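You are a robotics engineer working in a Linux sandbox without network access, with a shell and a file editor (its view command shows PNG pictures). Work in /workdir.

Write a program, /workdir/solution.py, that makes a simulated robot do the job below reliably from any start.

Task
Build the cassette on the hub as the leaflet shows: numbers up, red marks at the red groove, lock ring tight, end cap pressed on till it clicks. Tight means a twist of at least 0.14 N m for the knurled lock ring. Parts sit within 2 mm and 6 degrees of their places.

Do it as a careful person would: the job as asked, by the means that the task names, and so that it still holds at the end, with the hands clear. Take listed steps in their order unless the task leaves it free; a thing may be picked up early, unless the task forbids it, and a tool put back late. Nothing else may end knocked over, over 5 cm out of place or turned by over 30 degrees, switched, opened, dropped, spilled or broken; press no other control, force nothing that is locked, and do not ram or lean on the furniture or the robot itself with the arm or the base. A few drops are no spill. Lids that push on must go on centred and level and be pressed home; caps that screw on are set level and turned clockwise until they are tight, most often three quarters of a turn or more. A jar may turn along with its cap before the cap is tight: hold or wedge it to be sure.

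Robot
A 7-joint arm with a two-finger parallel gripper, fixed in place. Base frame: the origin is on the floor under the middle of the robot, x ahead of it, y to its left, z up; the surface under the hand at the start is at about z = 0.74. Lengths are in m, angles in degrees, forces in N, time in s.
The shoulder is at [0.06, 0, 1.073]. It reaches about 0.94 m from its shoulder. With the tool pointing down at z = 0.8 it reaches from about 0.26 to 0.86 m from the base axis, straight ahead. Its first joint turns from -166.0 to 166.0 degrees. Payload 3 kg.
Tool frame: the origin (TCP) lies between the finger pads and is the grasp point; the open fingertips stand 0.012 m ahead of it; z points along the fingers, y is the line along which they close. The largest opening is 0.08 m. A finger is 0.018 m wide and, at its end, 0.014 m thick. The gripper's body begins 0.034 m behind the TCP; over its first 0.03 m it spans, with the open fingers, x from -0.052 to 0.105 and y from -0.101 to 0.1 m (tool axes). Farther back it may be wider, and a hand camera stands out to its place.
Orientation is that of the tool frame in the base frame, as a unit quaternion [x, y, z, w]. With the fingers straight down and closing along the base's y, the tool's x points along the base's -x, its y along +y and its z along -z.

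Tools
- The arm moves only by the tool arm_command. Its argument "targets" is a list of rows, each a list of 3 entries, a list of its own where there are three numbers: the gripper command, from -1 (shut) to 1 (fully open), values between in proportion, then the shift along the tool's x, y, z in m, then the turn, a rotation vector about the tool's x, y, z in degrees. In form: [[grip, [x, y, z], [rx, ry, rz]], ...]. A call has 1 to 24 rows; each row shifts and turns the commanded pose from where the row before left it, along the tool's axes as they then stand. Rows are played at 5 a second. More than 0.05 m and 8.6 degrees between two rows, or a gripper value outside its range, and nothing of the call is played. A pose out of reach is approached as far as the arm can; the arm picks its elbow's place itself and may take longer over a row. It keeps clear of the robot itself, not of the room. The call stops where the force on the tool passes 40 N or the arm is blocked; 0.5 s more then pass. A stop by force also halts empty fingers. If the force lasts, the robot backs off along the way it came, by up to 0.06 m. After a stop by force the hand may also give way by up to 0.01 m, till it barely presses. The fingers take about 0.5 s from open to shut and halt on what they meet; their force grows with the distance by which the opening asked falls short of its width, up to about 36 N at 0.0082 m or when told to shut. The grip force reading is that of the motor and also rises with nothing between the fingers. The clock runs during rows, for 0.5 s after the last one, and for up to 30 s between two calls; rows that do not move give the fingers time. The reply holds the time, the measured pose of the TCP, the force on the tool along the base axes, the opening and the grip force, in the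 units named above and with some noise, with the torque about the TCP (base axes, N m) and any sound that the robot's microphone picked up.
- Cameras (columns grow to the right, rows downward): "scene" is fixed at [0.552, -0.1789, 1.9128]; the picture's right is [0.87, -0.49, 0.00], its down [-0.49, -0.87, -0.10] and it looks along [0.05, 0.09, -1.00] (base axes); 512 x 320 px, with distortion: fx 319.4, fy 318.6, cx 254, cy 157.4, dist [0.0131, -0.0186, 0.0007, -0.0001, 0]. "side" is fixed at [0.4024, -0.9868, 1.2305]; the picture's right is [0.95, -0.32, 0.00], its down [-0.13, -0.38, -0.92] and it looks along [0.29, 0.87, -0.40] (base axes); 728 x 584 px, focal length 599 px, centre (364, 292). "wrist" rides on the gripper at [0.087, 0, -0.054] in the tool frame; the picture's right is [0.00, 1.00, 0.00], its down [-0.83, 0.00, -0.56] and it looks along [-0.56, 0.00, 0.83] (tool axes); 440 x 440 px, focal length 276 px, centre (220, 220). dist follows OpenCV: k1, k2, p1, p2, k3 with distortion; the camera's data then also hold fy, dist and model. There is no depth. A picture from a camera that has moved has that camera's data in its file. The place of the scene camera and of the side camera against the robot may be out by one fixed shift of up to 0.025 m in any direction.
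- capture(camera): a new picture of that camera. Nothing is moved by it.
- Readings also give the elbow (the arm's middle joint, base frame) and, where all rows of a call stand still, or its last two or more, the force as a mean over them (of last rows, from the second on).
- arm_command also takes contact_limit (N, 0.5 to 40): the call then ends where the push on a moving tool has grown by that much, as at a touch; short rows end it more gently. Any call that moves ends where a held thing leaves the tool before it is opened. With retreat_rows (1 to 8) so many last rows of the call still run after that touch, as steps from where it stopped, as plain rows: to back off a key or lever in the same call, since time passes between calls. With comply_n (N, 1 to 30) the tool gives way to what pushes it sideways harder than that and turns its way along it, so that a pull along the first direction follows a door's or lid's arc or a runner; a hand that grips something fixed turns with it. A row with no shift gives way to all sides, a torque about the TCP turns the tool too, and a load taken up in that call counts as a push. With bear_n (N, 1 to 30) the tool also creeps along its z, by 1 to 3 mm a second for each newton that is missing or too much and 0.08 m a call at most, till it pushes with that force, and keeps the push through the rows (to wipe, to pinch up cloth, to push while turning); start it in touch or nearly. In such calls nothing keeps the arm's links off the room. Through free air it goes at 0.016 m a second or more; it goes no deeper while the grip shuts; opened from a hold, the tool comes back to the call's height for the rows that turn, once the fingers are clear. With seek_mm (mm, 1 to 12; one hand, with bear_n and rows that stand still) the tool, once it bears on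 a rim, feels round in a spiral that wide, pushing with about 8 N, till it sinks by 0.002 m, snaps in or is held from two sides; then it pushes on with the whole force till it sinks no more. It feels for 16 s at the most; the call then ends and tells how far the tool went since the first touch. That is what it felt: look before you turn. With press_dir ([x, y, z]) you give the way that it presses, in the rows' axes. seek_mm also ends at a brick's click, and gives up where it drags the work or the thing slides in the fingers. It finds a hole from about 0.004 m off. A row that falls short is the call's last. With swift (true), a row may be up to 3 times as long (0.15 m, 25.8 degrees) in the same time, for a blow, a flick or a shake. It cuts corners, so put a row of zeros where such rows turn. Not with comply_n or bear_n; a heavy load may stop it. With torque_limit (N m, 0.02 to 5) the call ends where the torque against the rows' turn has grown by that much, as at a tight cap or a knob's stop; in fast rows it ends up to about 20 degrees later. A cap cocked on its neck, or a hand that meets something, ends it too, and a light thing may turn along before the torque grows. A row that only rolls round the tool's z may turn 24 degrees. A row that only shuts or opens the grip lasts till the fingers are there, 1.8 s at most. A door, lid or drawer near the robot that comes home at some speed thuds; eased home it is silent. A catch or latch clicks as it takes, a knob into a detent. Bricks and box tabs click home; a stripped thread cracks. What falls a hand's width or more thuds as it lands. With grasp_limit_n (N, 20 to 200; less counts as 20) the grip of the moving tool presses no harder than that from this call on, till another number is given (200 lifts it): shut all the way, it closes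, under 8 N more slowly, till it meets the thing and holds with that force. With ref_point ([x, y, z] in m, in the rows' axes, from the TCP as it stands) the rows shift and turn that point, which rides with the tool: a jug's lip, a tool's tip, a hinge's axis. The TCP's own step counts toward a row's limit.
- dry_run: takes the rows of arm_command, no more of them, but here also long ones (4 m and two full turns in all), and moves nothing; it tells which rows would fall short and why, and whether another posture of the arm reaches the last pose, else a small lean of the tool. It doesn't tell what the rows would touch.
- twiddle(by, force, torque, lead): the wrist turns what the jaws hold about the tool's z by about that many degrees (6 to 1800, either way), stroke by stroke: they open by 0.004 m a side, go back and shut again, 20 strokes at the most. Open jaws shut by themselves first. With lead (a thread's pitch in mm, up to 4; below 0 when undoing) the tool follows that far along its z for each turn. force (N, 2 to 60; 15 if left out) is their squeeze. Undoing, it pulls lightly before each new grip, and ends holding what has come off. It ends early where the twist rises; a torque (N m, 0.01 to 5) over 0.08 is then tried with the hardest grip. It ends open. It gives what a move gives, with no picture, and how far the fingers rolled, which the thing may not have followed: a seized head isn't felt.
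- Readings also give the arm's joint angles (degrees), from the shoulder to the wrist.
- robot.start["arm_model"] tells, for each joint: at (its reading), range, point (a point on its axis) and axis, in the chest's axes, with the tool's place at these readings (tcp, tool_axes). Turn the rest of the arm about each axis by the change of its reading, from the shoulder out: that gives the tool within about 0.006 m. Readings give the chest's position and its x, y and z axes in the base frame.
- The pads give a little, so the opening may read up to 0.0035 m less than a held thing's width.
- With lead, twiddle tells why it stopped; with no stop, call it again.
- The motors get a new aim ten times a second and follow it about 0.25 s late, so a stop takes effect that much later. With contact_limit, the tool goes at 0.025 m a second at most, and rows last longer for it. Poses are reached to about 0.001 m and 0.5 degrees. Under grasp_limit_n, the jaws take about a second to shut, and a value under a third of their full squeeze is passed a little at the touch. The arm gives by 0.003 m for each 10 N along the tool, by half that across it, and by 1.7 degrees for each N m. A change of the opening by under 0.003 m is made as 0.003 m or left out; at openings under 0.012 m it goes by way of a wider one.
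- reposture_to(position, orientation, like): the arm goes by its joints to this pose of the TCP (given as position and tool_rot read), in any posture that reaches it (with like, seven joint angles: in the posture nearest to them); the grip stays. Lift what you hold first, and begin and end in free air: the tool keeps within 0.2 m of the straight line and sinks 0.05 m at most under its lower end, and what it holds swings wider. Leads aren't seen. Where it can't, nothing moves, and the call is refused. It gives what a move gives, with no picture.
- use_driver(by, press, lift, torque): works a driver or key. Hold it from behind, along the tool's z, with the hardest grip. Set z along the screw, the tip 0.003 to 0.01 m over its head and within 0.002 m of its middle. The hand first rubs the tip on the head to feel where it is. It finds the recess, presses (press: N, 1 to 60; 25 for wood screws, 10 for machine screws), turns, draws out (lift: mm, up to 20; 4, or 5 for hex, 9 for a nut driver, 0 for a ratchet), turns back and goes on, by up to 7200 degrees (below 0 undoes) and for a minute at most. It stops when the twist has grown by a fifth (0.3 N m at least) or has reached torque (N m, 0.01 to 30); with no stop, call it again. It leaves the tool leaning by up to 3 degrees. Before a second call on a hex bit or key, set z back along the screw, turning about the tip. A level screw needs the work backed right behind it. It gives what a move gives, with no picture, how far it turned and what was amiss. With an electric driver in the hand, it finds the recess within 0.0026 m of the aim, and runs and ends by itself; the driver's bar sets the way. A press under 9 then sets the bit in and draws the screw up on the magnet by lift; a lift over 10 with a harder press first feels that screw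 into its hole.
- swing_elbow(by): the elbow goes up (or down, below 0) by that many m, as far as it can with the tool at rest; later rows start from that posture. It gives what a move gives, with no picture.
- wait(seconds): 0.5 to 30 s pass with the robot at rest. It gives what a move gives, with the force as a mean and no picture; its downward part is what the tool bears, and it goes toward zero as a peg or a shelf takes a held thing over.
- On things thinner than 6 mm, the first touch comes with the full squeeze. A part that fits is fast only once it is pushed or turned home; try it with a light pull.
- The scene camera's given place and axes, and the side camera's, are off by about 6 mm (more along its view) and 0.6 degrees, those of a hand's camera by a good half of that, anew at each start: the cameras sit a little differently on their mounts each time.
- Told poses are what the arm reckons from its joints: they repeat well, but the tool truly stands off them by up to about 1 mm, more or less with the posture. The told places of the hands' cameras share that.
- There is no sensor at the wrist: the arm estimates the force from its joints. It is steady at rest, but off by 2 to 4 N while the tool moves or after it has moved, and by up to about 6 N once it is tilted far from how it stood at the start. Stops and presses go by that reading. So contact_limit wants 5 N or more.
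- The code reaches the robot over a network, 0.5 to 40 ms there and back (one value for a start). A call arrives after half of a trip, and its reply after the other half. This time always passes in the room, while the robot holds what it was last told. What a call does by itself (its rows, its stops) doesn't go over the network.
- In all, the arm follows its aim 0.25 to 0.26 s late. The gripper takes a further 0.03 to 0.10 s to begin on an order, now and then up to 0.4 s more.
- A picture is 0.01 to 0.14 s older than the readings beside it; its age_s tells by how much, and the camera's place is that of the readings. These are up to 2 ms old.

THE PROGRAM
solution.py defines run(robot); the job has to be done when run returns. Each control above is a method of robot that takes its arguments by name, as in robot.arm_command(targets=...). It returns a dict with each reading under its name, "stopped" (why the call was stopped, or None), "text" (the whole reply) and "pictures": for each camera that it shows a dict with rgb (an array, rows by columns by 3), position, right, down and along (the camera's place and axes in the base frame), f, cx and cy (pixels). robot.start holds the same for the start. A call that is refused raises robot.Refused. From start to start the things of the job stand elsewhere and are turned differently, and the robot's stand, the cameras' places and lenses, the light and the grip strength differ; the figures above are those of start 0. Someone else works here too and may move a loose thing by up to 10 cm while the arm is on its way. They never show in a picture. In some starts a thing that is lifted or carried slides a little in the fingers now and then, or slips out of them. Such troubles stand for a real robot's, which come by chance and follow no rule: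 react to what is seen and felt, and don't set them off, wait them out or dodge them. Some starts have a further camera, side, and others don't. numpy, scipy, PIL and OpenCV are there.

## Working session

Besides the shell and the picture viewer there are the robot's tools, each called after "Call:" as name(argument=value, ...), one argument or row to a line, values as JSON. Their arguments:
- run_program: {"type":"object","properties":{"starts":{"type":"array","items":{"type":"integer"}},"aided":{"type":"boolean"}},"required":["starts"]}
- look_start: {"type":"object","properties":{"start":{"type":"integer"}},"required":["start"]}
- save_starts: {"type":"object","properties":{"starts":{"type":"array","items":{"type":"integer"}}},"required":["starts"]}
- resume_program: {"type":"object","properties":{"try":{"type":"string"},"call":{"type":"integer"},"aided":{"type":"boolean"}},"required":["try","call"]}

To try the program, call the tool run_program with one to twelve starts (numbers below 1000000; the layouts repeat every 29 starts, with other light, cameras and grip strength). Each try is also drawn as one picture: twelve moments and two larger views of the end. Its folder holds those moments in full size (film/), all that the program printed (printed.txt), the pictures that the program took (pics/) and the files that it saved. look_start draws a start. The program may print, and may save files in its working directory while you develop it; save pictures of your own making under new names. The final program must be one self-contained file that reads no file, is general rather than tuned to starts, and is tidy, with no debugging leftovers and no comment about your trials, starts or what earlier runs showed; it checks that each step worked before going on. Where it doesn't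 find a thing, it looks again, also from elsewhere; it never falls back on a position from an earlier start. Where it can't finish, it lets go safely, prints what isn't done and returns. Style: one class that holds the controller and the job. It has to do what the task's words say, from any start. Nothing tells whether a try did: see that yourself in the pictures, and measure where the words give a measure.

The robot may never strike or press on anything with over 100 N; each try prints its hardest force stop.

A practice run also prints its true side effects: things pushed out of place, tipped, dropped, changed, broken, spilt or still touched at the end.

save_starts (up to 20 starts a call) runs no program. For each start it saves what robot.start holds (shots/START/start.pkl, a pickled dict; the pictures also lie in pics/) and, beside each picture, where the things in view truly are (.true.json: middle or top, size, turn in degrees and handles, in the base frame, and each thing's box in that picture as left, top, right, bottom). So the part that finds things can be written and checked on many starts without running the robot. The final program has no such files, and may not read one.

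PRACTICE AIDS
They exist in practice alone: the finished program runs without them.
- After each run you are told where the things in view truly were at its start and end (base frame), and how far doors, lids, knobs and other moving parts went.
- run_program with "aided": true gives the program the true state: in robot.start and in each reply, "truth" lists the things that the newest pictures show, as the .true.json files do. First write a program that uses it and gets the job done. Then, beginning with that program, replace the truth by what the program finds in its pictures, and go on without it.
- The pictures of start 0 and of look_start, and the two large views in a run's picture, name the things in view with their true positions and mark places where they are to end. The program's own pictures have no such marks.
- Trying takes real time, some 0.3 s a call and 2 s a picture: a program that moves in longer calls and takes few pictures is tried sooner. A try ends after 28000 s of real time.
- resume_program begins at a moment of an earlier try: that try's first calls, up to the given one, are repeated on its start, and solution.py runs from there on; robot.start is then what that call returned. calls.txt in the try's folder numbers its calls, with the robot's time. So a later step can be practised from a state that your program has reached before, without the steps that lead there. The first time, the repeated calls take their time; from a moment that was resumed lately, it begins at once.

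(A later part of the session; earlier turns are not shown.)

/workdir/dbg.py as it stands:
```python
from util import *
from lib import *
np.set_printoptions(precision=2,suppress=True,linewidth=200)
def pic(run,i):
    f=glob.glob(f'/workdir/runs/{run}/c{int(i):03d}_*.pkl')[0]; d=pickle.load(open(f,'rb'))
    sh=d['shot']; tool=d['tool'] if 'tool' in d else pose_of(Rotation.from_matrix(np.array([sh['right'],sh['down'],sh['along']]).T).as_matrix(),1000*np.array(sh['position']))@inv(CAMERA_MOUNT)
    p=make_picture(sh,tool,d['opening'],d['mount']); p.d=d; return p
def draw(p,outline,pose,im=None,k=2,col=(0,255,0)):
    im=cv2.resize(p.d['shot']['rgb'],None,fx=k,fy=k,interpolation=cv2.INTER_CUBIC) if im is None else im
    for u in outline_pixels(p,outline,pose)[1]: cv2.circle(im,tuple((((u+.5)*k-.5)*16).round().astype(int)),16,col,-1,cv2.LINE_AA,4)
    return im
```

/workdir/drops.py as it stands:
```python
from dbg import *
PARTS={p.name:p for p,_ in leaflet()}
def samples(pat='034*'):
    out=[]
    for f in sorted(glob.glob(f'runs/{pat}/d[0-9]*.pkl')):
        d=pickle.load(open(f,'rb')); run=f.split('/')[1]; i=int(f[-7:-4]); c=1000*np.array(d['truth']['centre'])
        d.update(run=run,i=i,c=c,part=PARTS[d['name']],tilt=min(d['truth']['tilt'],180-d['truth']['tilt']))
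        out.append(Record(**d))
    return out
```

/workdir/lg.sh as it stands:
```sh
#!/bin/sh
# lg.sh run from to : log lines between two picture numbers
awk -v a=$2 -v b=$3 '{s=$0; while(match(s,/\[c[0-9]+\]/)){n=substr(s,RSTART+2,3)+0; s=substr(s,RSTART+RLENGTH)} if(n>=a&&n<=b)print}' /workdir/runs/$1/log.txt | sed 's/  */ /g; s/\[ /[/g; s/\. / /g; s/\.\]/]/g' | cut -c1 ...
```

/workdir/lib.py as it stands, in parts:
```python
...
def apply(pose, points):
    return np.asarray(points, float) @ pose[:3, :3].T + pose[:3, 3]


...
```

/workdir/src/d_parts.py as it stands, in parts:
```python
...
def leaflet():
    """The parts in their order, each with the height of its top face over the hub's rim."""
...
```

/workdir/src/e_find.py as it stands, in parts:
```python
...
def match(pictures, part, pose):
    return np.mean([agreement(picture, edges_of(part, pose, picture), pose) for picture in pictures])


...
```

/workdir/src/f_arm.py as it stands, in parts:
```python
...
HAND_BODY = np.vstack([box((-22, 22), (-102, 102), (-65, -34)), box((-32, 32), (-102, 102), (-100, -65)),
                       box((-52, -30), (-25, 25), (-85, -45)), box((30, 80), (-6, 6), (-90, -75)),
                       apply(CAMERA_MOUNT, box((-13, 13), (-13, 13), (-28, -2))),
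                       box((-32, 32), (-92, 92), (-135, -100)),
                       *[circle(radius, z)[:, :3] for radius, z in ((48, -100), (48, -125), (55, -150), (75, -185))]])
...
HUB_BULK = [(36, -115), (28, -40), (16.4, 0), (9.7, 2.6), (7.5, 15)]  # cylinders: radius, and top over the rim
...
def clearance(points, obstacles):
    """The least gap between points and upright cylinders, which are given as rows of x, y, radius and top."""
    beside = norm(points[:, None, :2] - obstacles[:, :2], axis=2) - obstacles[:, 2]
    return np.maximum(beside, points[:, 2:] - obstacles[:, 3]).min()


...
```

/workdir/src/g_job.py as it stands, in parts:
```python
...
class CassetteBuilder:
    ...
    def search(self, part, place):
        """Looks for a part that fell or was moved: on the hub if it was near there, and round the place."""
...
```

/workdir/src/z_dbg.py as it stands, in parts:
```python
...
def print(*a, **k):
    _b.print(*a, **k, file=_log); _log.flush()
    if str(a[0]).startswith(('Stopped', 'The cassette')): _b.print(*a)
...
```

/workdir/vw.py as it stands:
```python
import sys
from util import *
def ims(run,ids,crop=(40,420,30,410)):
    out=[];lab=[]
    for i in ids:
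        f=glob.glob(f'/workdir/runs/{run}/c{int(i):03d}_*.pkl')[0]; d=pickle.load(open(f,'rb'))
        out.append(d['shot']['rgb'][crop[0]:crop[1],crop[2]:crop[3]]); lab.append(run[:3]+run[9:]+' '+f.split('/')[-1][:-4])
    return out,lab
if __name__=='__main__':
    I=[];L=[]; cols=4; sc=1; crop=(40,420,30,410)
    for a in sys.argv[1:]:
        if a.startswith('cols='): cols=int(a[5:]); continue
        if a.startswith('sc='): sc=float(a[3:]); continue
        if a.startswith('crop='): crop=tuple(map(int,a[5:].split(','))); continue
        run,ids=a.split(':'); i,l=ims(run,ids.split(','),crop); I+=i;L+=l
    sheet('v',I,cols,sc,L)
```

View /workdir/tmp/v.png

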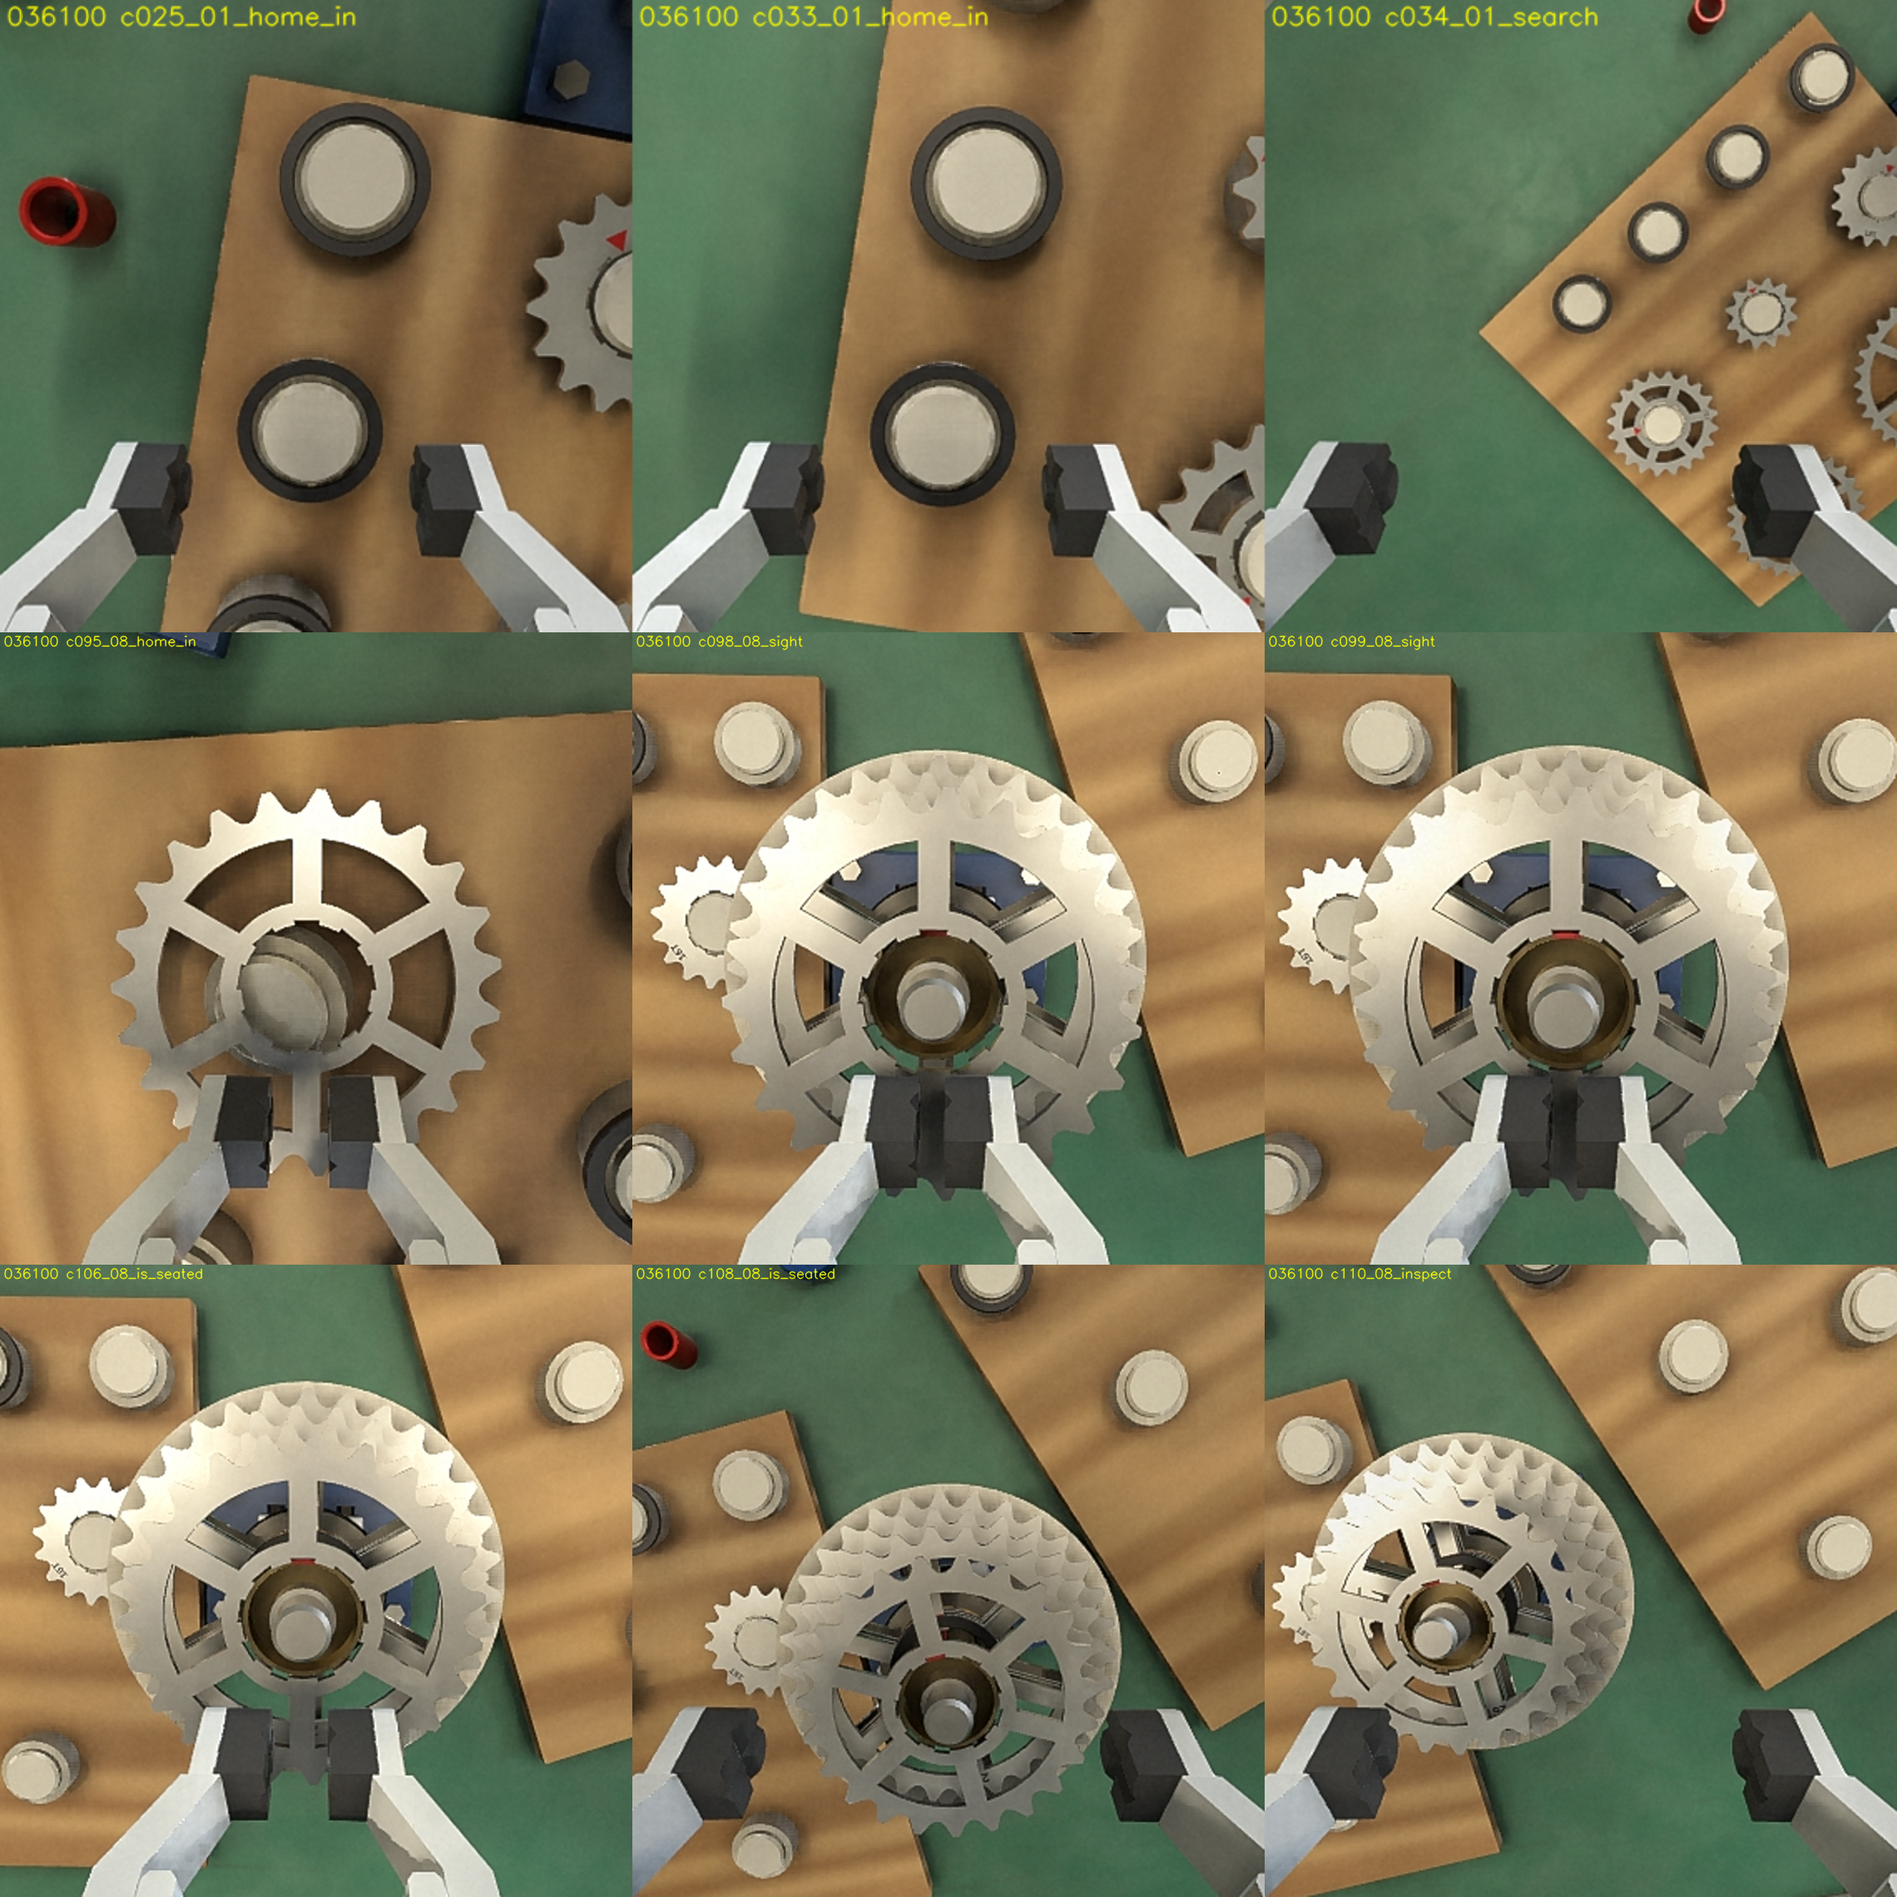

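```bash
cd /workdir; ./lg.sh 036_start102 126 138 150; echo; ./lg.sh 036_start104 88 107 150; echo;  ./lg.sh 036_start108 121 150 150; head -5 runs/036_start104/calls.txt | cut -c1-200
```

```text
 [c126] seat [-0.7 -0.2 -1.4] [0.1 -0 -0.1] sc 0.62 True
* spacer 546.1
 grip spacer cost 3.89 #39/18 room 12 0.9 yaw 60 pitch 43
 [c127] [c128] hover [672.5 -47.3 765.7] d [0.2 -4.6 -0.7] [-0.5 -0.3 -1.2] lean 0.0 sc 0.72 0.74
 down [0.5 -0.2 0.5] F [3.5, 0.7, -1.6]
 STOP stopped in row 2: the force on the tool passed its limit at 40 N (the readi [675.7 -42.4 781.4] [2.6, 0.9, -1.7]
 op 33.8 0.1
 take failed op 33.8
 [c129] hunches [(670, -49, 764, 0.88)]
 [c130] [c131] INSPECT [670 -49 764] -> [669.9 -47.5 768.9] lean 3 sc 0.87 True
 grip spacer cost 2.27 #41/18 room 15 3.2 yaw 100 pitch 43
 [c132] [c133] hover [670.7 -47.4 767.3] d [0.8 0.1 -1.6] [-0.3 0.3 -0.9] lean 1.4 sc 0.80 0.77
 down [0.2 -0.2 0.5] F [2.5, 1.1, -0.8]
 STOP stopped in row 1: the force on the tool passed its limit at 40 N (the readi [671.4 -44.5 781.9] [2.8, 2.1, 1.6]
 op 36.9 0.1
 take failed op 36.9
 [c134] hunches [(667, -51, 760, 0.87)]
 [c135] [c136] INSPECT [667 -51 760] -> [663.6 -50.2 765.4] lean 30 sc 0.81 True
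 NOGRIP spacer 0
 [c137] hunches [(667, -50, 756, 0.87)]

 [c088] held [0.1 -0 0.3] [-0.1 -0.4 -0 ] sc [0.69 0.69] op 6.0
 sight [0.1 0 -1.5] [-0.1 -0.4 0 ] hub [-0 0] q 0.73 e [-0.2 0 0.5] F [1.4, -1.4, -0.4]
 [c089] seat [-0.3 -0.3 -0.1] [-0.1 -0.1 -0.5] sc 0.64 True
* spacer 418.6
 grip spacer cost 0.31 #14/18 room 28 24.4 yaw -80 pitch 30
 [c090] [c091] hover [507.8 -409.3 766.6] d [1.5 1 0 ] [0.1 0 0.2] lean 0.0 sc 0.90 0.89
 down [0.3 0.1 0.2] F [1.7, -1.0, 1.6]
 op 41.5 21.8
 [c092] held [-1.9 0.5 0 ] [-0.1 0.4 0 ] sc [0.94 0.94] op 41.5
 STOP stopped in row 3: the held thing left the tool; the commanded pose is now t [603.2 -50.1 924.7] [1.3, -1.2, 0.3]
 LOST spacer [600 -50 915]
 NOTON op 33.5
 [c093] [c094] [c095] seat [0.6 -1.2 -0.1] [0 0 -0] sc 0.50 True
 seat [0.3 -0.1 -0.2] [-0 -0 0] sc 0.56 True
 seat [0.2 0.4 0 ] [-0 -0 -0] sc 0.56 False
* 20T sprocket 448.7
 grip 20T sprocket cost 0.68 #3/6 room 17 31.1 yaw 56 pitch 40
 [c096] [c097] hover [616.4 -435.8 764.5] d [1.7 1.2 -1.2] [0 0.2 -0.6] lean 0.0 sc 0.92 0.93
 down [0.4 -0.8 1.4] F [0.3, 0.3, 3.3]
 down [0 0.5 1.8] F [1.6, -0.2, 3.0]
 op 6.3 15.1
 [c098] held [0.4 0.2 2.4] [-0.4 -5.8 0.4] sc [0.9 0.9] op 6.3
 [c099] held [-0.1 -0 -2.4] [0.1 5.1 -0.1] sc [0.66 0.65] op 6.3
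 sight [-0.3 -0.1 23.2] [0 5 -0] hub [-0 -0] q 0.54 e [0.2 0 -0.1] F [1.2, -1.1, 0.3]
 [c100] held [-1 -0.1 7.5] [0.5 -18.6 -0.5] sc [0.29 0.8 ] op 6.0
 sight [-1.2 -0.4 13.8] [0.6 -18.7 -0.5] hub [-0.3 0 ] q 0.56 e [-0 0.4 0.3] F [0.4, -1.6, 0.7]
 STOP stopped in row 5: the held thing left the tool; the commanded pose is now t [624.2 -49.7 910.4] [1.5, -0.7, 0.8]
 LOST 20T sprocket [602 -50 901]
 [c101] NOTON op 0.8
 [c102] [c103] [c104] seat [0.2 -2 0.4] [-0.1 0.1 0.7] sc 0.07 True
 seat [0.1 -0 -3 ] [0.2 0.1 -0.7] sc 0.18 True
 seat [-0.3 0.2 -1.1] [0 0 0.8] sc 0.13 True
 [c105] [c106] INSPECT [600 -50 885] -> [594.6 -55.1 877.6] lean 20 sc 0.20 True
 [c107] hunches []

 [c120] [c121] hover [600.2 -149.5 766.5] d [-1.7 -0.8 -0.8] [-0 -0.3 -0.2] lean 0.0 sc 0.78 0.76
 down [0.5 -0.3 -0.3] F [2.9, 0.0, 2.0]
 op 41.0 26.7
 [c122] held [0.2 0 1.2] [0 2.2 -0 ] sc [0.85 0.85] op 41.0
 STOP stopped in row 2: the held thing left the tool; the commanded pose is now t [652.8 -50.6 948.9] [-1.0, -0.5, 2.8]
 HEARD thud
 LOST spacer [650 -50 938]
 NOTON op 34.2
 [c123] [c124] [c125] seat [0.5 -0.3 0.3] [-0 -0 0] sc 0.57 False
 seat [0.4 -0.1 0 ] [-0 -0 0] sc 0.51 False
 seat [0.5 0.3 0.2] [0 -0 -0] sc 0.58 False
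 [c126] [c127] INSPECT [650 -50 886] -> [649.3 -50 883.9] lean 17 sc 0.58 False
 [c128] hunches [(880, 4, 742, 0.9), (538, 94, 743, 0.83), (687, -60, 756, 0.7)]
 [c129] STOP stopped in row 5: the arm was blocked; the commanded pose is now the measur [823.4 -38.6 819 ] [2.7, 1.5, 1.7]
 [c130] INSPECT [880 4 742] -> [881.9 5.3 742.3] lean 2 sc 0.64 True
 grip spacer cost 1.81 #26/18 room 28 117.5 yaw 161 pitch 30
 [c131] [c132] hover [882.1 5.1 744.8] d [0.2 -0.1 2.5] [0.3 -0.2 0.9] lean 1.7 sc 0.56 0.57
 down [-0.7 -1.8 1.5] F [3.2, 0.0, 2.2]
 down [-0.7 -0 2.5] F [3.7, -0.1, 2.5]
 op 34.0 0.0
 take failed op 34.0
 [c133] hunches [(882, 6, 742, 0.75)]
 [c134] STOP stopped in row 5: the force on the tool passed its limit at 40 N (the readi [823.4 -38.2 817.5] [1.4, -0.3, 2.3]
 [c135] INSPECT [882 6 742] -> [881.8 5.8 744.8] lean 7 sc 0.64 True
 grip spacer cost 2.40 #47/18 room 19 118.7 yaw -142 pitch 43
 [c136] [c137] hover [881.4 5.4 742.3] d [-0.4 -0.4 -2.5] [-0.2 -0.1 0.2] lean 5.0 sc 0.62 0.59
 down [-0.7 0.8 2.1] F [4.1, 1.5, 3.2]
 down [-0.2 -0.5 2 ] F [1.2, 3.1, 4.0]
 op 40.7 21.3
 [c138] held [0.1 -0.6 1.3] [0.2 2.7 -0 ] sc [0.81 0.82] op 40.7
 STOP the held thing left the tool; the commanded pose is now the measured one [842.9 31.9 1003.6] [1.3, 1.2, 3.8]
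 HEARD thud
 LOST spacer [843 32 991]
 NOTON op 32.8
 [c139] hunches [(828, 11, 742, 0.85)]
 no posture
 [c140] no posture
 [c141] INSPECT [828 11 742] -> [828.8 11.1 742 ] lean 0 sc 0.87 True
 grip spacer cost 1.98 #23/18 room 18 60.2 yaw 100 pitch 30
 [c142] not at hover
 [c143] hunches [(895, -42, 741, 0.89), (863, -33, 783, 0.52), (615, -101, 742, 0.47)]
 [c144] STOP stopped in row 5: the arm was blocked; the commanded pose is now the measur [833.2 -82.2 816.6] [2.1, 0.9, 1.2]
 [c145] INSPECT [895 -42 741] -> [895.8 -41.6 744.6] lean 7 sc 0.59 True
 grip spacer cost 2.29 #47/18 room 21 116.5 yaw -141 pitch 43
 [c146] [c147] hover [895.9 -41.5 742.3] d [0 0.1 -2.2] [0.1 -0.4 -0.2] lean 4.9 sc 0.58 0.53
 [c148] hunches [(896, -41, 742, 0.7)]
 [c149] STOP stopped in row 5: the arm was blocked (hand on something outside); the comm [835.5 -81.4 816.4] [3.9, 0.3, 0.3]
 [c150] INSPECT [896 -41 742] -> [895.8 -41.2 745.2] lean 7 sc 0.62 True
 grip spacer cost 2.24 #8/18 room 35 126.6 yaw 160 pitch 30
1 2.0 s reposture_to
2 2.0 s capture
3 3.8 s reposture_to
4 3.8 s capture
5 6.2 s reposture_to
```

```bash
cd /workdir; python3 vw.py 036_start102:127,128,130,135 036_start104:91,92,93,105 036_start108:123,126,128,129 cols=4 sc=1.1 crop=30,410,30,410
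```

```text
(no output)
```

View /workdir/tmp/v.png

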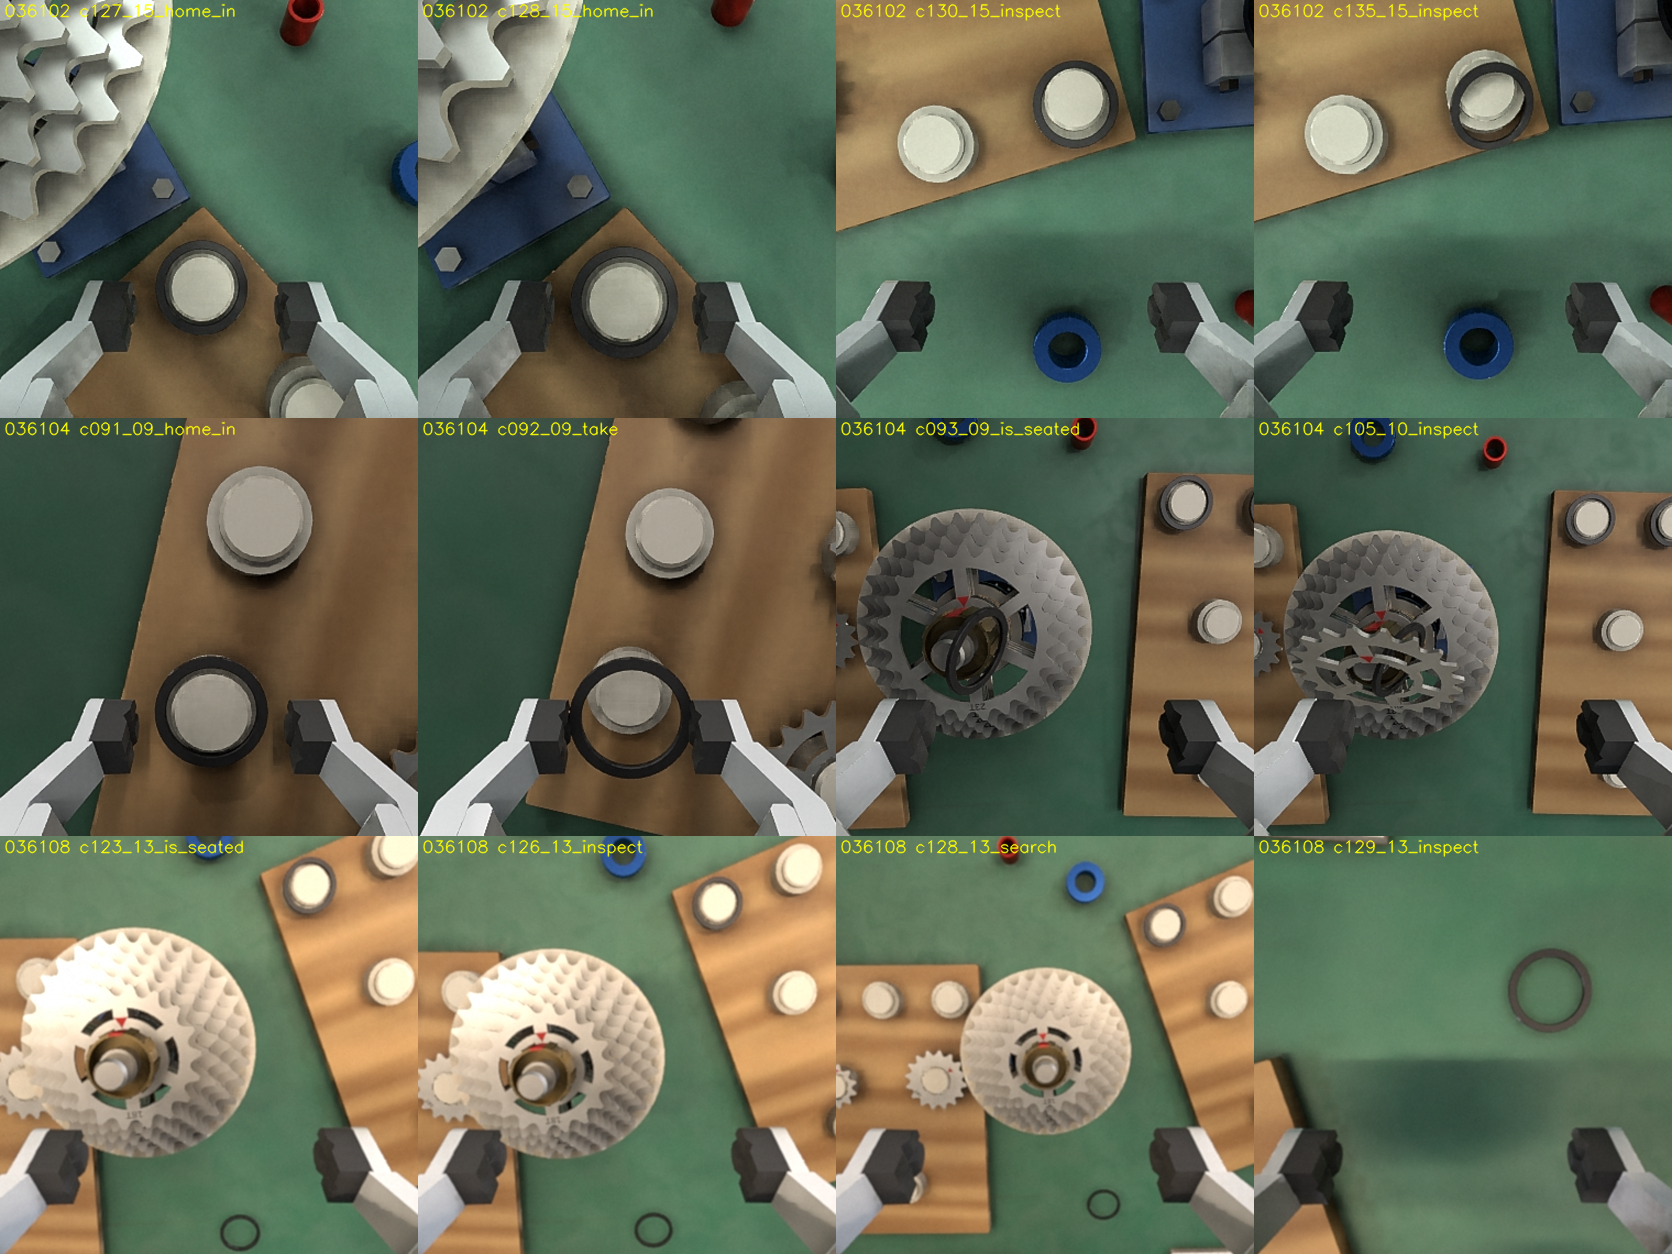

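```bash
cd /workdir; grep -n -i "left the tool\|slip\|thud" runs/036_start104/calls.txt runs/036_start104/printed.txt | head -5; sed -n 300,330p runs/036_start104/calls.txt | tr '\n' ';'; echo; grep -h "op [0-9.]* [0-9.]*$" runs/036*/log.txt | awk '{print $NF}' | sort -n | awk '{a[NR]=$1} END{print a[1],a[int(NR*.05)],a[int(NR*.25)],a[int(NR/2)],a[NR]}'; for s in 100 101 102 103 104 105 106 107 108 109 110 111; do echo $s $(grep -h "^ *op 4[01]" runs/036_start$s/log.txt | awk '{printf "%d ",$NF}') '|' $(grep -h "held" runs/036_start$s/log.txt | python3 -c "
import sys,re,math
v=[list(map(float,re.findall(r'-?\d+\.\d*',l.split('held')[1])[:6])) for l in sys.stdin]
print(' '.join('%.1f/%.0f'%(math.hypot(*x[:3]),math.hypot(*x[3:])) for x in v if math.hypot(*x[:3])>1.8))"); done
```

```text
300 398.2 s capture;301 400.0 s arm_command;302 400.0 s capture;303 401.5 s arm_command;304 402.8 s arm_command;305 404.1 s arm_command;306 405.0 s arm_command;307 405.0 s capture;308 407.2 s arm_command;309 408.8 s reposture_to;310 409.9 s arm_command;311 409.9 s capture;312 411.6 s arm_command;313 411.6 s capture;314 416.1 s arm_command;315 416.1 s capture;316 417.5 s arm_command;317 418.6 s arm_command;318 418.6 s capture;319 420.2 s arm_command;320 421.4 s arm_command;321 423.8 s reposture_to;322 425.6 s arm_command;323 425.6 s capture;324 426.6 s arm_command;325 426.6 s capture;326 428.3 s arm_command;327 429.6 s arm_command;328 430.9 s arm_command;329 431.8 s arm_command;330 431.8 s capture;
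0.0 19.1 26.5 29.1 45.6
100 44 44 43 44 | 1135.1/2
101 32 31 31 31 31 31 31 31 | 2.6/1
102 32 32 32 32 32 32 32 | 2.7/1
103 26 26 27 26 26 26 26 26 | 2.9/0
104 21 26 21 24 21 | 2.3/2 2.0/0 2.0/0 1105.2/2 2.4/6 2.4/5 7.6/19 1105.0/2
105 29 38 37 37 38 37 38 37 |
106 29 29 29 29 30 29 29 29 | 3.4/2
107 23 21 22 22 22 22 | 2.8/2 1127.5/1 1.9/4 2.1/1 1152.5/6
108 26 26 26 26 26 26 26 21 | 937.3/2 1.8/1 2.8/0 3.6/3 1152.9/3 1311.0/4
109 33 33 33 33 33 33 33 33 |
110 27 29 28 28 28 29 28 29 | 2.0/2
111 19 23 21 21 18 19 | 2.3/3 7.0/1 2.8/3 2.6/4 3.3/3 1150.6/1
```

```bash
cd /workdir; cat > t.py <<'E'
from drops import *
p=pic('036_start108',130); hub=p.d['hub']; print(p.tool, p.d['joints'])
steps=leaflet()
obs=np.array([(*hub[:2,3],r,hub[2,3]+t) for r,t in HUB_BULK+[(a.radius,b) for a,b in steps[:13]]])
print(clearance(apply(p.tool,HAND_BODY),obs), p.camera[:3,3])
E
python3 t.py; ./lg.sh 036_start102 0 9 600 | grep stock; ./lg.sh 036_start100 0 9 600 | grep stock
```

```text
[[  0.87   0.     0.5  825.7 ]
 [  0.01  -1.    -0.   -39.2 ]
 [  0.5    0.01  -0.87 874.3 ]
 [  0.     0.     0.     1.  ]] [-4.6, 42.9, 2.0, 96.8, 2.0, 10.4, -185.7]
37.488790060506346 [875.88 -41.52 966.14]
 stock [('spo', 853, 216, 0.93), ('32T', 730, -390, 0.75), ('18T', 705, 214, 0.72), ('23T', 760, 12, 0.71), ('16T', 594, -347, 0.7), ('14T', 688, 103, 0.69), ('spa', 624, 166, 0.96), ('spa', 655, 25, 0.96), ('20T', 617, -572, 0.66), ('spa', 504, -329, 0.95), ('spa', 505, -403, 0.95), ('spa', 506, -478, 0.94), ('spa', 671, -49, 0.93), ('loc', 533, -36, 0.93), ('spa', 507, -553, 0.92), ('26T', 746, -544, 0.61), ('end', 545, -153, 0.88), ('12T', 601, -462, 0.57), ('29T', 898, 58, 0.53)]
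 stock [('spo', 621, 203, 0.95), ('23T', 557, -14, 0.83), ('18T', 474, 180, 0.81), ('14T', 474, 67, 0.79), ('29T', 687, 51, 0.76), ('16T', 643, -265, 0.69), ('gol', 553, -320, 0.96), ('spa', 552, -245, 0.96), ('20T', 665, -488, 0.66), ('spa', 553, -394, 0.95), ('12T', 649, -380, 0.64), ('gol', 554, -469, 0.94), ('loc', 430, -179, 0.93), ('spa', 400, 120, 0.93), ('32T', 777, -308, 0.62), ('spa', 451, -15, 0.92), ('26T', 793, -462, 0.61), ('spa', 477, -85, 0.9), ('gol', 554, 93, 0.86), ('end', 466, -270, 0.85)]
```

```bash
cd /workdir; cat > t.py <<'E'
import re,glob,math
for f in sorted(glob.glob('runs/0[23]*/log.txt')):
    if '034' in f: continue
    part='';first=False;out=[];n=0
    for l in open(f):
        if l.startswith('* '): part=l.split()[1]
        if re.match(r'\s*op ',l): first=True
        m=re.search(r'held (\[.*?\]) (\[.*?\])(.*)',l)
        if m:
            a=list(map(float,m[1][1:-1].split())); b=list(map(float,m[2][1:-1].split()))
            if (math.hypot(*a)>(2.3 if first else 1.2) or math.hypot(*b)>4): out.append('%s%s%s/%s'%(part,'*' if first else '',[round(x,1) for x in a],[round(x) for x in b]))
            first=False
        if 'left the tool' in l or ('LOST' in l and 0): out.append(part+' OUT')
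    if out: print(f[5:-8].replace('_start','/'),' '.join(out).replace(', ',' '))
E
python3 t.py | cut -c1-420
```

```text
024/0 gold[-2.0 0.8 0.5]/[0 0 0] spacer[0.6 -1.1 -0.7]/[0 0 0] spacer[-0.9 -1.3 0.1]/[0 0 0] spacer[1.2 -1.1 -0.9]/[0 0 0] spacer[-1.1 -0.1 1.1]/[0 0 0] 20T[0.2 0.1 -2.2]/[0 -5 0] spacer[-2.0 0.9 0.2]/[0 0 0] spacer[-1.1 0.0 1.2]/[0 0 0] spacer[0.9 -0.3 -3.0]/[0 0 0] 18T[-0.5 0.2 1.1]/[0 0 0] spacer[-0.7 0.1 -1.1]/[0 0 0] spacer[-0.9 -0.1 0.9]/[0 0 0] spacer[-1.1 -0.2 1.2]/[0 0 0] 12T[0.9 1.0 -1.1]/[0 0 0] end[1.0 0.
024/3 spacer[0.0 -1.0 -1.0]/[0 0 0] spacer[-1.7 0.2 -1.0]/[0 0 0] spacer[0.6 -0.2 -1.1]/[0 0 0] spacer[-0.8 0.2 1.2]/[0 0 0] 26T[-0.9 0.7 0.4]/[0 0 0] spacer[-0.1 -0.6 -1.7]/[0 0 0] 20T[0.8 0.3 3.9]/[-8 6 0] 20T[-0.3 -0.5 -1.1]/[2 -2 1]
025/1 gold[1.6 0.1 -1.5]/[0 0 0] spacer[-3.4 0.1 -0.4]/[0 0 0] 20T OUT 20T[0.1 0.0 1.5]/[-1 4 0] 20T[0.7 -0.2 -6.1]/[-1 -14 0] 20T OUT 18T[-0.4 0.2 -4.5]/[-2 -2 0]
025/2 *[0.7 -1.4 2.9]/[0 0 0] spacer[-1.0 0.1 1.0]/[0 0 0] spacer[0.9 -0.3 -1.6]/[0 0 0] spacer*[1.7 0.1 -1.6]/[0 0 0] 20T OUT 20T*[-0.4 -1.3 -2.5]/[1 -4 2] spacer[-1.2 -0.1 1.1]/[0 0 0]
025/3 spacer[-0.0 -0.2 -1.2]/[0 0 0] spacer[-3.1 1.8 0.5]/[0 0 0] spacer[-0.7 0.1 1.0]/[0 0 0]
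025/4 *[2.3 7.3 -2.0]/[0 0 0] spacer[-0.0 0.1 -2.2]/[0 0 0] spacer[0.5 -0.1 -1.2]/[0 0 0] spacer[-0.9 0.5 1.3]/[0 0 0]
025/5 spacer[-0.2 -0.0 -2.3]/[0 0 0] spacer[0.2 0.1 1.8]/[0 0 0] spacer[0.2 -0.7 -1.5]/[0 0 0] spacer*[0.9 -1.8 -1.6]/[0 0 0] spacer[-0.8 0.2 1.0]/[0 0 0] 20T[0.1 -0.1 -1.8]/[0 -5 0] 20T[-0.0 0.0 -2.0]/[0 -4 0] spacer*[-0.6 -2.4 -0.3]/[0 0 0] spacer[-1.2 0.3 1.4]/[0 0 0] spacer[-1.0 0.3 1.2]/[0 0 0]
025/6 20T[0.3 -0.1 -1.7]/[0 -3 0] spacer*[1.8 -1.5 -1.5]/[0 0 0]
027/10 *[3.8 -2.4 0.0]/[0 0 0] spacer[-1.0 0.4 1.0]/[0 0 0]
027/6 20T[0.3 -0.1 -1.6]/[-1 -2 0]
027/7 20T OUT 20T*[1.5 1.8 -12.1]/[26 -17 0]
027/8 spacer[-0.7 -0.1 1.2]/[0 0 0] spacer[-0.8 -0.0 1.2]/[0 0 0] 20T*[1.6 2.7 -13.4]/[29 -15 0]
027/9 *[-5.9 1.4 -1.5]/[0 0 0] spacer[-0.8 -0.1 0.9]/[0 0 0] spacer[-0.8 -0.2 0.9]/[0 0 0]
028/8  OUT
029/7  OUT [0.1 -3.7 9.3]/[30 -15 3]  OUT [2.3 4.2 -0.0]/[8 -5 0]  OUT [-0.6 -9.0 -2.7]/[-2 0 0] [0.4 8.7 -14.6]/[22 -3 0]  OUT [0.1 5.4 1.9]/[10 1 0]
031/7  OUT [-0.8 -1.7 0.4]/[2 -3 0]
032/7 [0.6 0.2 1.8]/[4 -3 -1] [0.2 0.4 1.6]/[3 -3 0] [0.3 0.5 1.1]/[3 -2 0] [0.9 -0.3 -0.5]/[6 -3 -3] [0.4 -0.4 -18.0]/[0 0 0]
032/8 [-0.1 0.0 2.8]/[-7 4 0] [-0.6 -0.8 1.2]/[-4 1 0]
033/11 spacer[-0.8 -0.0 1.3]/[0 0 0] spacer[1.2 0.2 -2.6]/[0 0 0] spacer[-0.7 -0.0 1.1]/[0 0 0] spacer[-0.7 -0.1 1.0]/[0 0 0] spacer*[-2.4 -1.7 -0.3]/[0 0 0] spacer*[-0.8 -1.8 -1.9]/[0 0 0] spacer*[-2.0 0.3 -1.3]/[0 0 0] spacer[-0.7 0.1 1.1]/[0 0 0]
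033/12 lock OUT lock*[-0.2 -0.0 -4.5]/[0 0 0]
033/13 spacer OUT
033/14 [0.0 0.1 -2.4]/[0 -3 0] spacer*[-1.8 -0.8 -1.2]/[0 0 0] spacer[-0.7 -0.1 1.0]/[0 0 0] spacer OUT
033/16 spacer*[1.5 0.7 -1.6]/[0 0 0] 23T[0.0 0.1 -1.6]/[2 -2 0] 20T*[0.2 0.6 2.4]/[-7 3 -1] spacer[3.1 0.1 1.4]/[0 0 0] end*[4.2 0.8 -1.6]/[0 0 0] end[2.2 1.9 -1.6]/[0 0 0]
033/17 spacer*[-2.2 0.2 -0.8]/[0 0 0] spacer[0.4 -0.1 -1.3]/[0 0 0] spacer[0.4 -0.1 -1.5]/[0 0 0] 20T OUT 20T*[0.4 -0.4 1.7]/[-3 3 0]
033/18 26T OUT 26T*[0.3 1.9 5.6]/[-14 3 0] 26T[0.1 -0.0 -1.4]/[2 -1 0] 20T OUT spacer[-1.1 0.1 0.9]/[0 0 0] 18T[-0.5 0.1 1.2]/[0 1 0] spacer[-1.2 -0.2 1.4]/[0 0 0]
035/15 gold*[-2.5 0.6 1.3]/[0 1 0]
035/24 gold*[0.3 0.4 2.4]/[0 2 0] gold[0.6 0.1 -1.4]/[0 -1 0] spacer*[-2.7 -0.5 0.3]/[0 0 0] spacer*[-2.9 -0.3 1.0]/[0 0 0] 20T*[-0.2 0.4 1.1]/[0 -4 0] spacer*[-2.6 -0.9 0.2]/[0 0 0]
035/25 32T OUT
035/26 spacer*[-3.1 -0.8 0.8]/[0 1 0] spacer OUT 26T[0.1 -0.0 -2.3]/[-4 2 0] 20T[0.4 -0.3 -1.4]/[5 -4 1] 20T[-0.4 0.5 2.0]/[-5 2 -1] spacer*[-2.0 -0.9 2.0]/[-1 -3 0] spacer OUT
035/27 26T OUT 20T[0.3 -0.1 -1.3]/[2 -3 0] 20T[-0.3 0.2 1.9]/[-3 1 0]
035/28 gold*[-3.4 0.4 2.6]/[0 2 0] gold[0.5 0.3 -1.6]/[0 -2 0]
036/100 23T OUT
036/101 spacer*[-2.6 -0.5 0.1]/[-1 0 0]
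036/102 spoke[-0.0 -0.0 -1.7]/[2 1 0] spacer*[-2.3 0.7 1.3]/[0 1 0] 26T[0.0 -0.0 1.5]/[1 4 0] spacer[1.2 -0.0 -0.6]/[0 0 0]
036/103 23T[-0.2 -0.0 -1.2]/[-1 1 0] spacer[1.2 0.3 0.2]/[0 0 0] end[0.1 -0.0 -2.9]/[0 0 0]
036/104 gold*[-2.0 0.3 1.1]/[0 2 0] gold[0.6 -0.1 -1.4]/[0 -1 0] spacer OUT 20T*[0.4 0.2 2.4]/[0 -6 0] 20T[-0.1 -0.0 -2.4]/[0 5 0] 20T[-1.0 -0.1 7.5]/[0 -19 0] 20T OUT
036/106 gold*[-2.3 0.5 2.4]/[0 2 0] gold[0.6 -0.0 -1.2]/[0 -1 0] spacer[-0.2 -0.0 0.2]/[0 12 0] spacer[0.7 -0.2 -1.1]/[0 1 0] 20T*[-0.1 1.1 1.4]/[-4 1 0] spacer[0.2 0.0 0.4]/[0 5 0]
036/107 gold*[-2.2 -0.6 1.7]/[0 2 0] gold[0.5 -0.3 -1.3]/[0 -1 0] 20T OUT 20T[-0.1 -0.0 -1.9]/[0 4 0] 18T OUT
036/108  OUT spacer*[-2.7 0.2 0.7]/[0 0 0] spacer[3.5 0.5 0.4]/[0 3 0] spacer OUT spacer OUT
036/109 20T[-0.1 0.0 1.7]/[1 -3 0]
036/110 16T[0.1 -0.1 -1.3]/[2 0 0] 12T[0.3 -0.1 -1.5]/[3 -1 0]
036/111 gold*[-0.3 -0.9 2.1]/[0 3 0] gold[6.5 0.2 -2.6]/[0 1 0] gold[0.7 0.2 -1.5]/[0 -2 0] spacer*[-2.5 -1.2 0.1]/[0 3 0] 20T[0.2 0.1 -2.6]/[4 -2 0] 20T[-0.1 -0.0 3.3]/[-2 -2 0] 20T[0.2 -0.1 1.2]/[-2 0 0] 20T[-0.2 0.2 -1.7]/[1 2 0] spacer OUT
```

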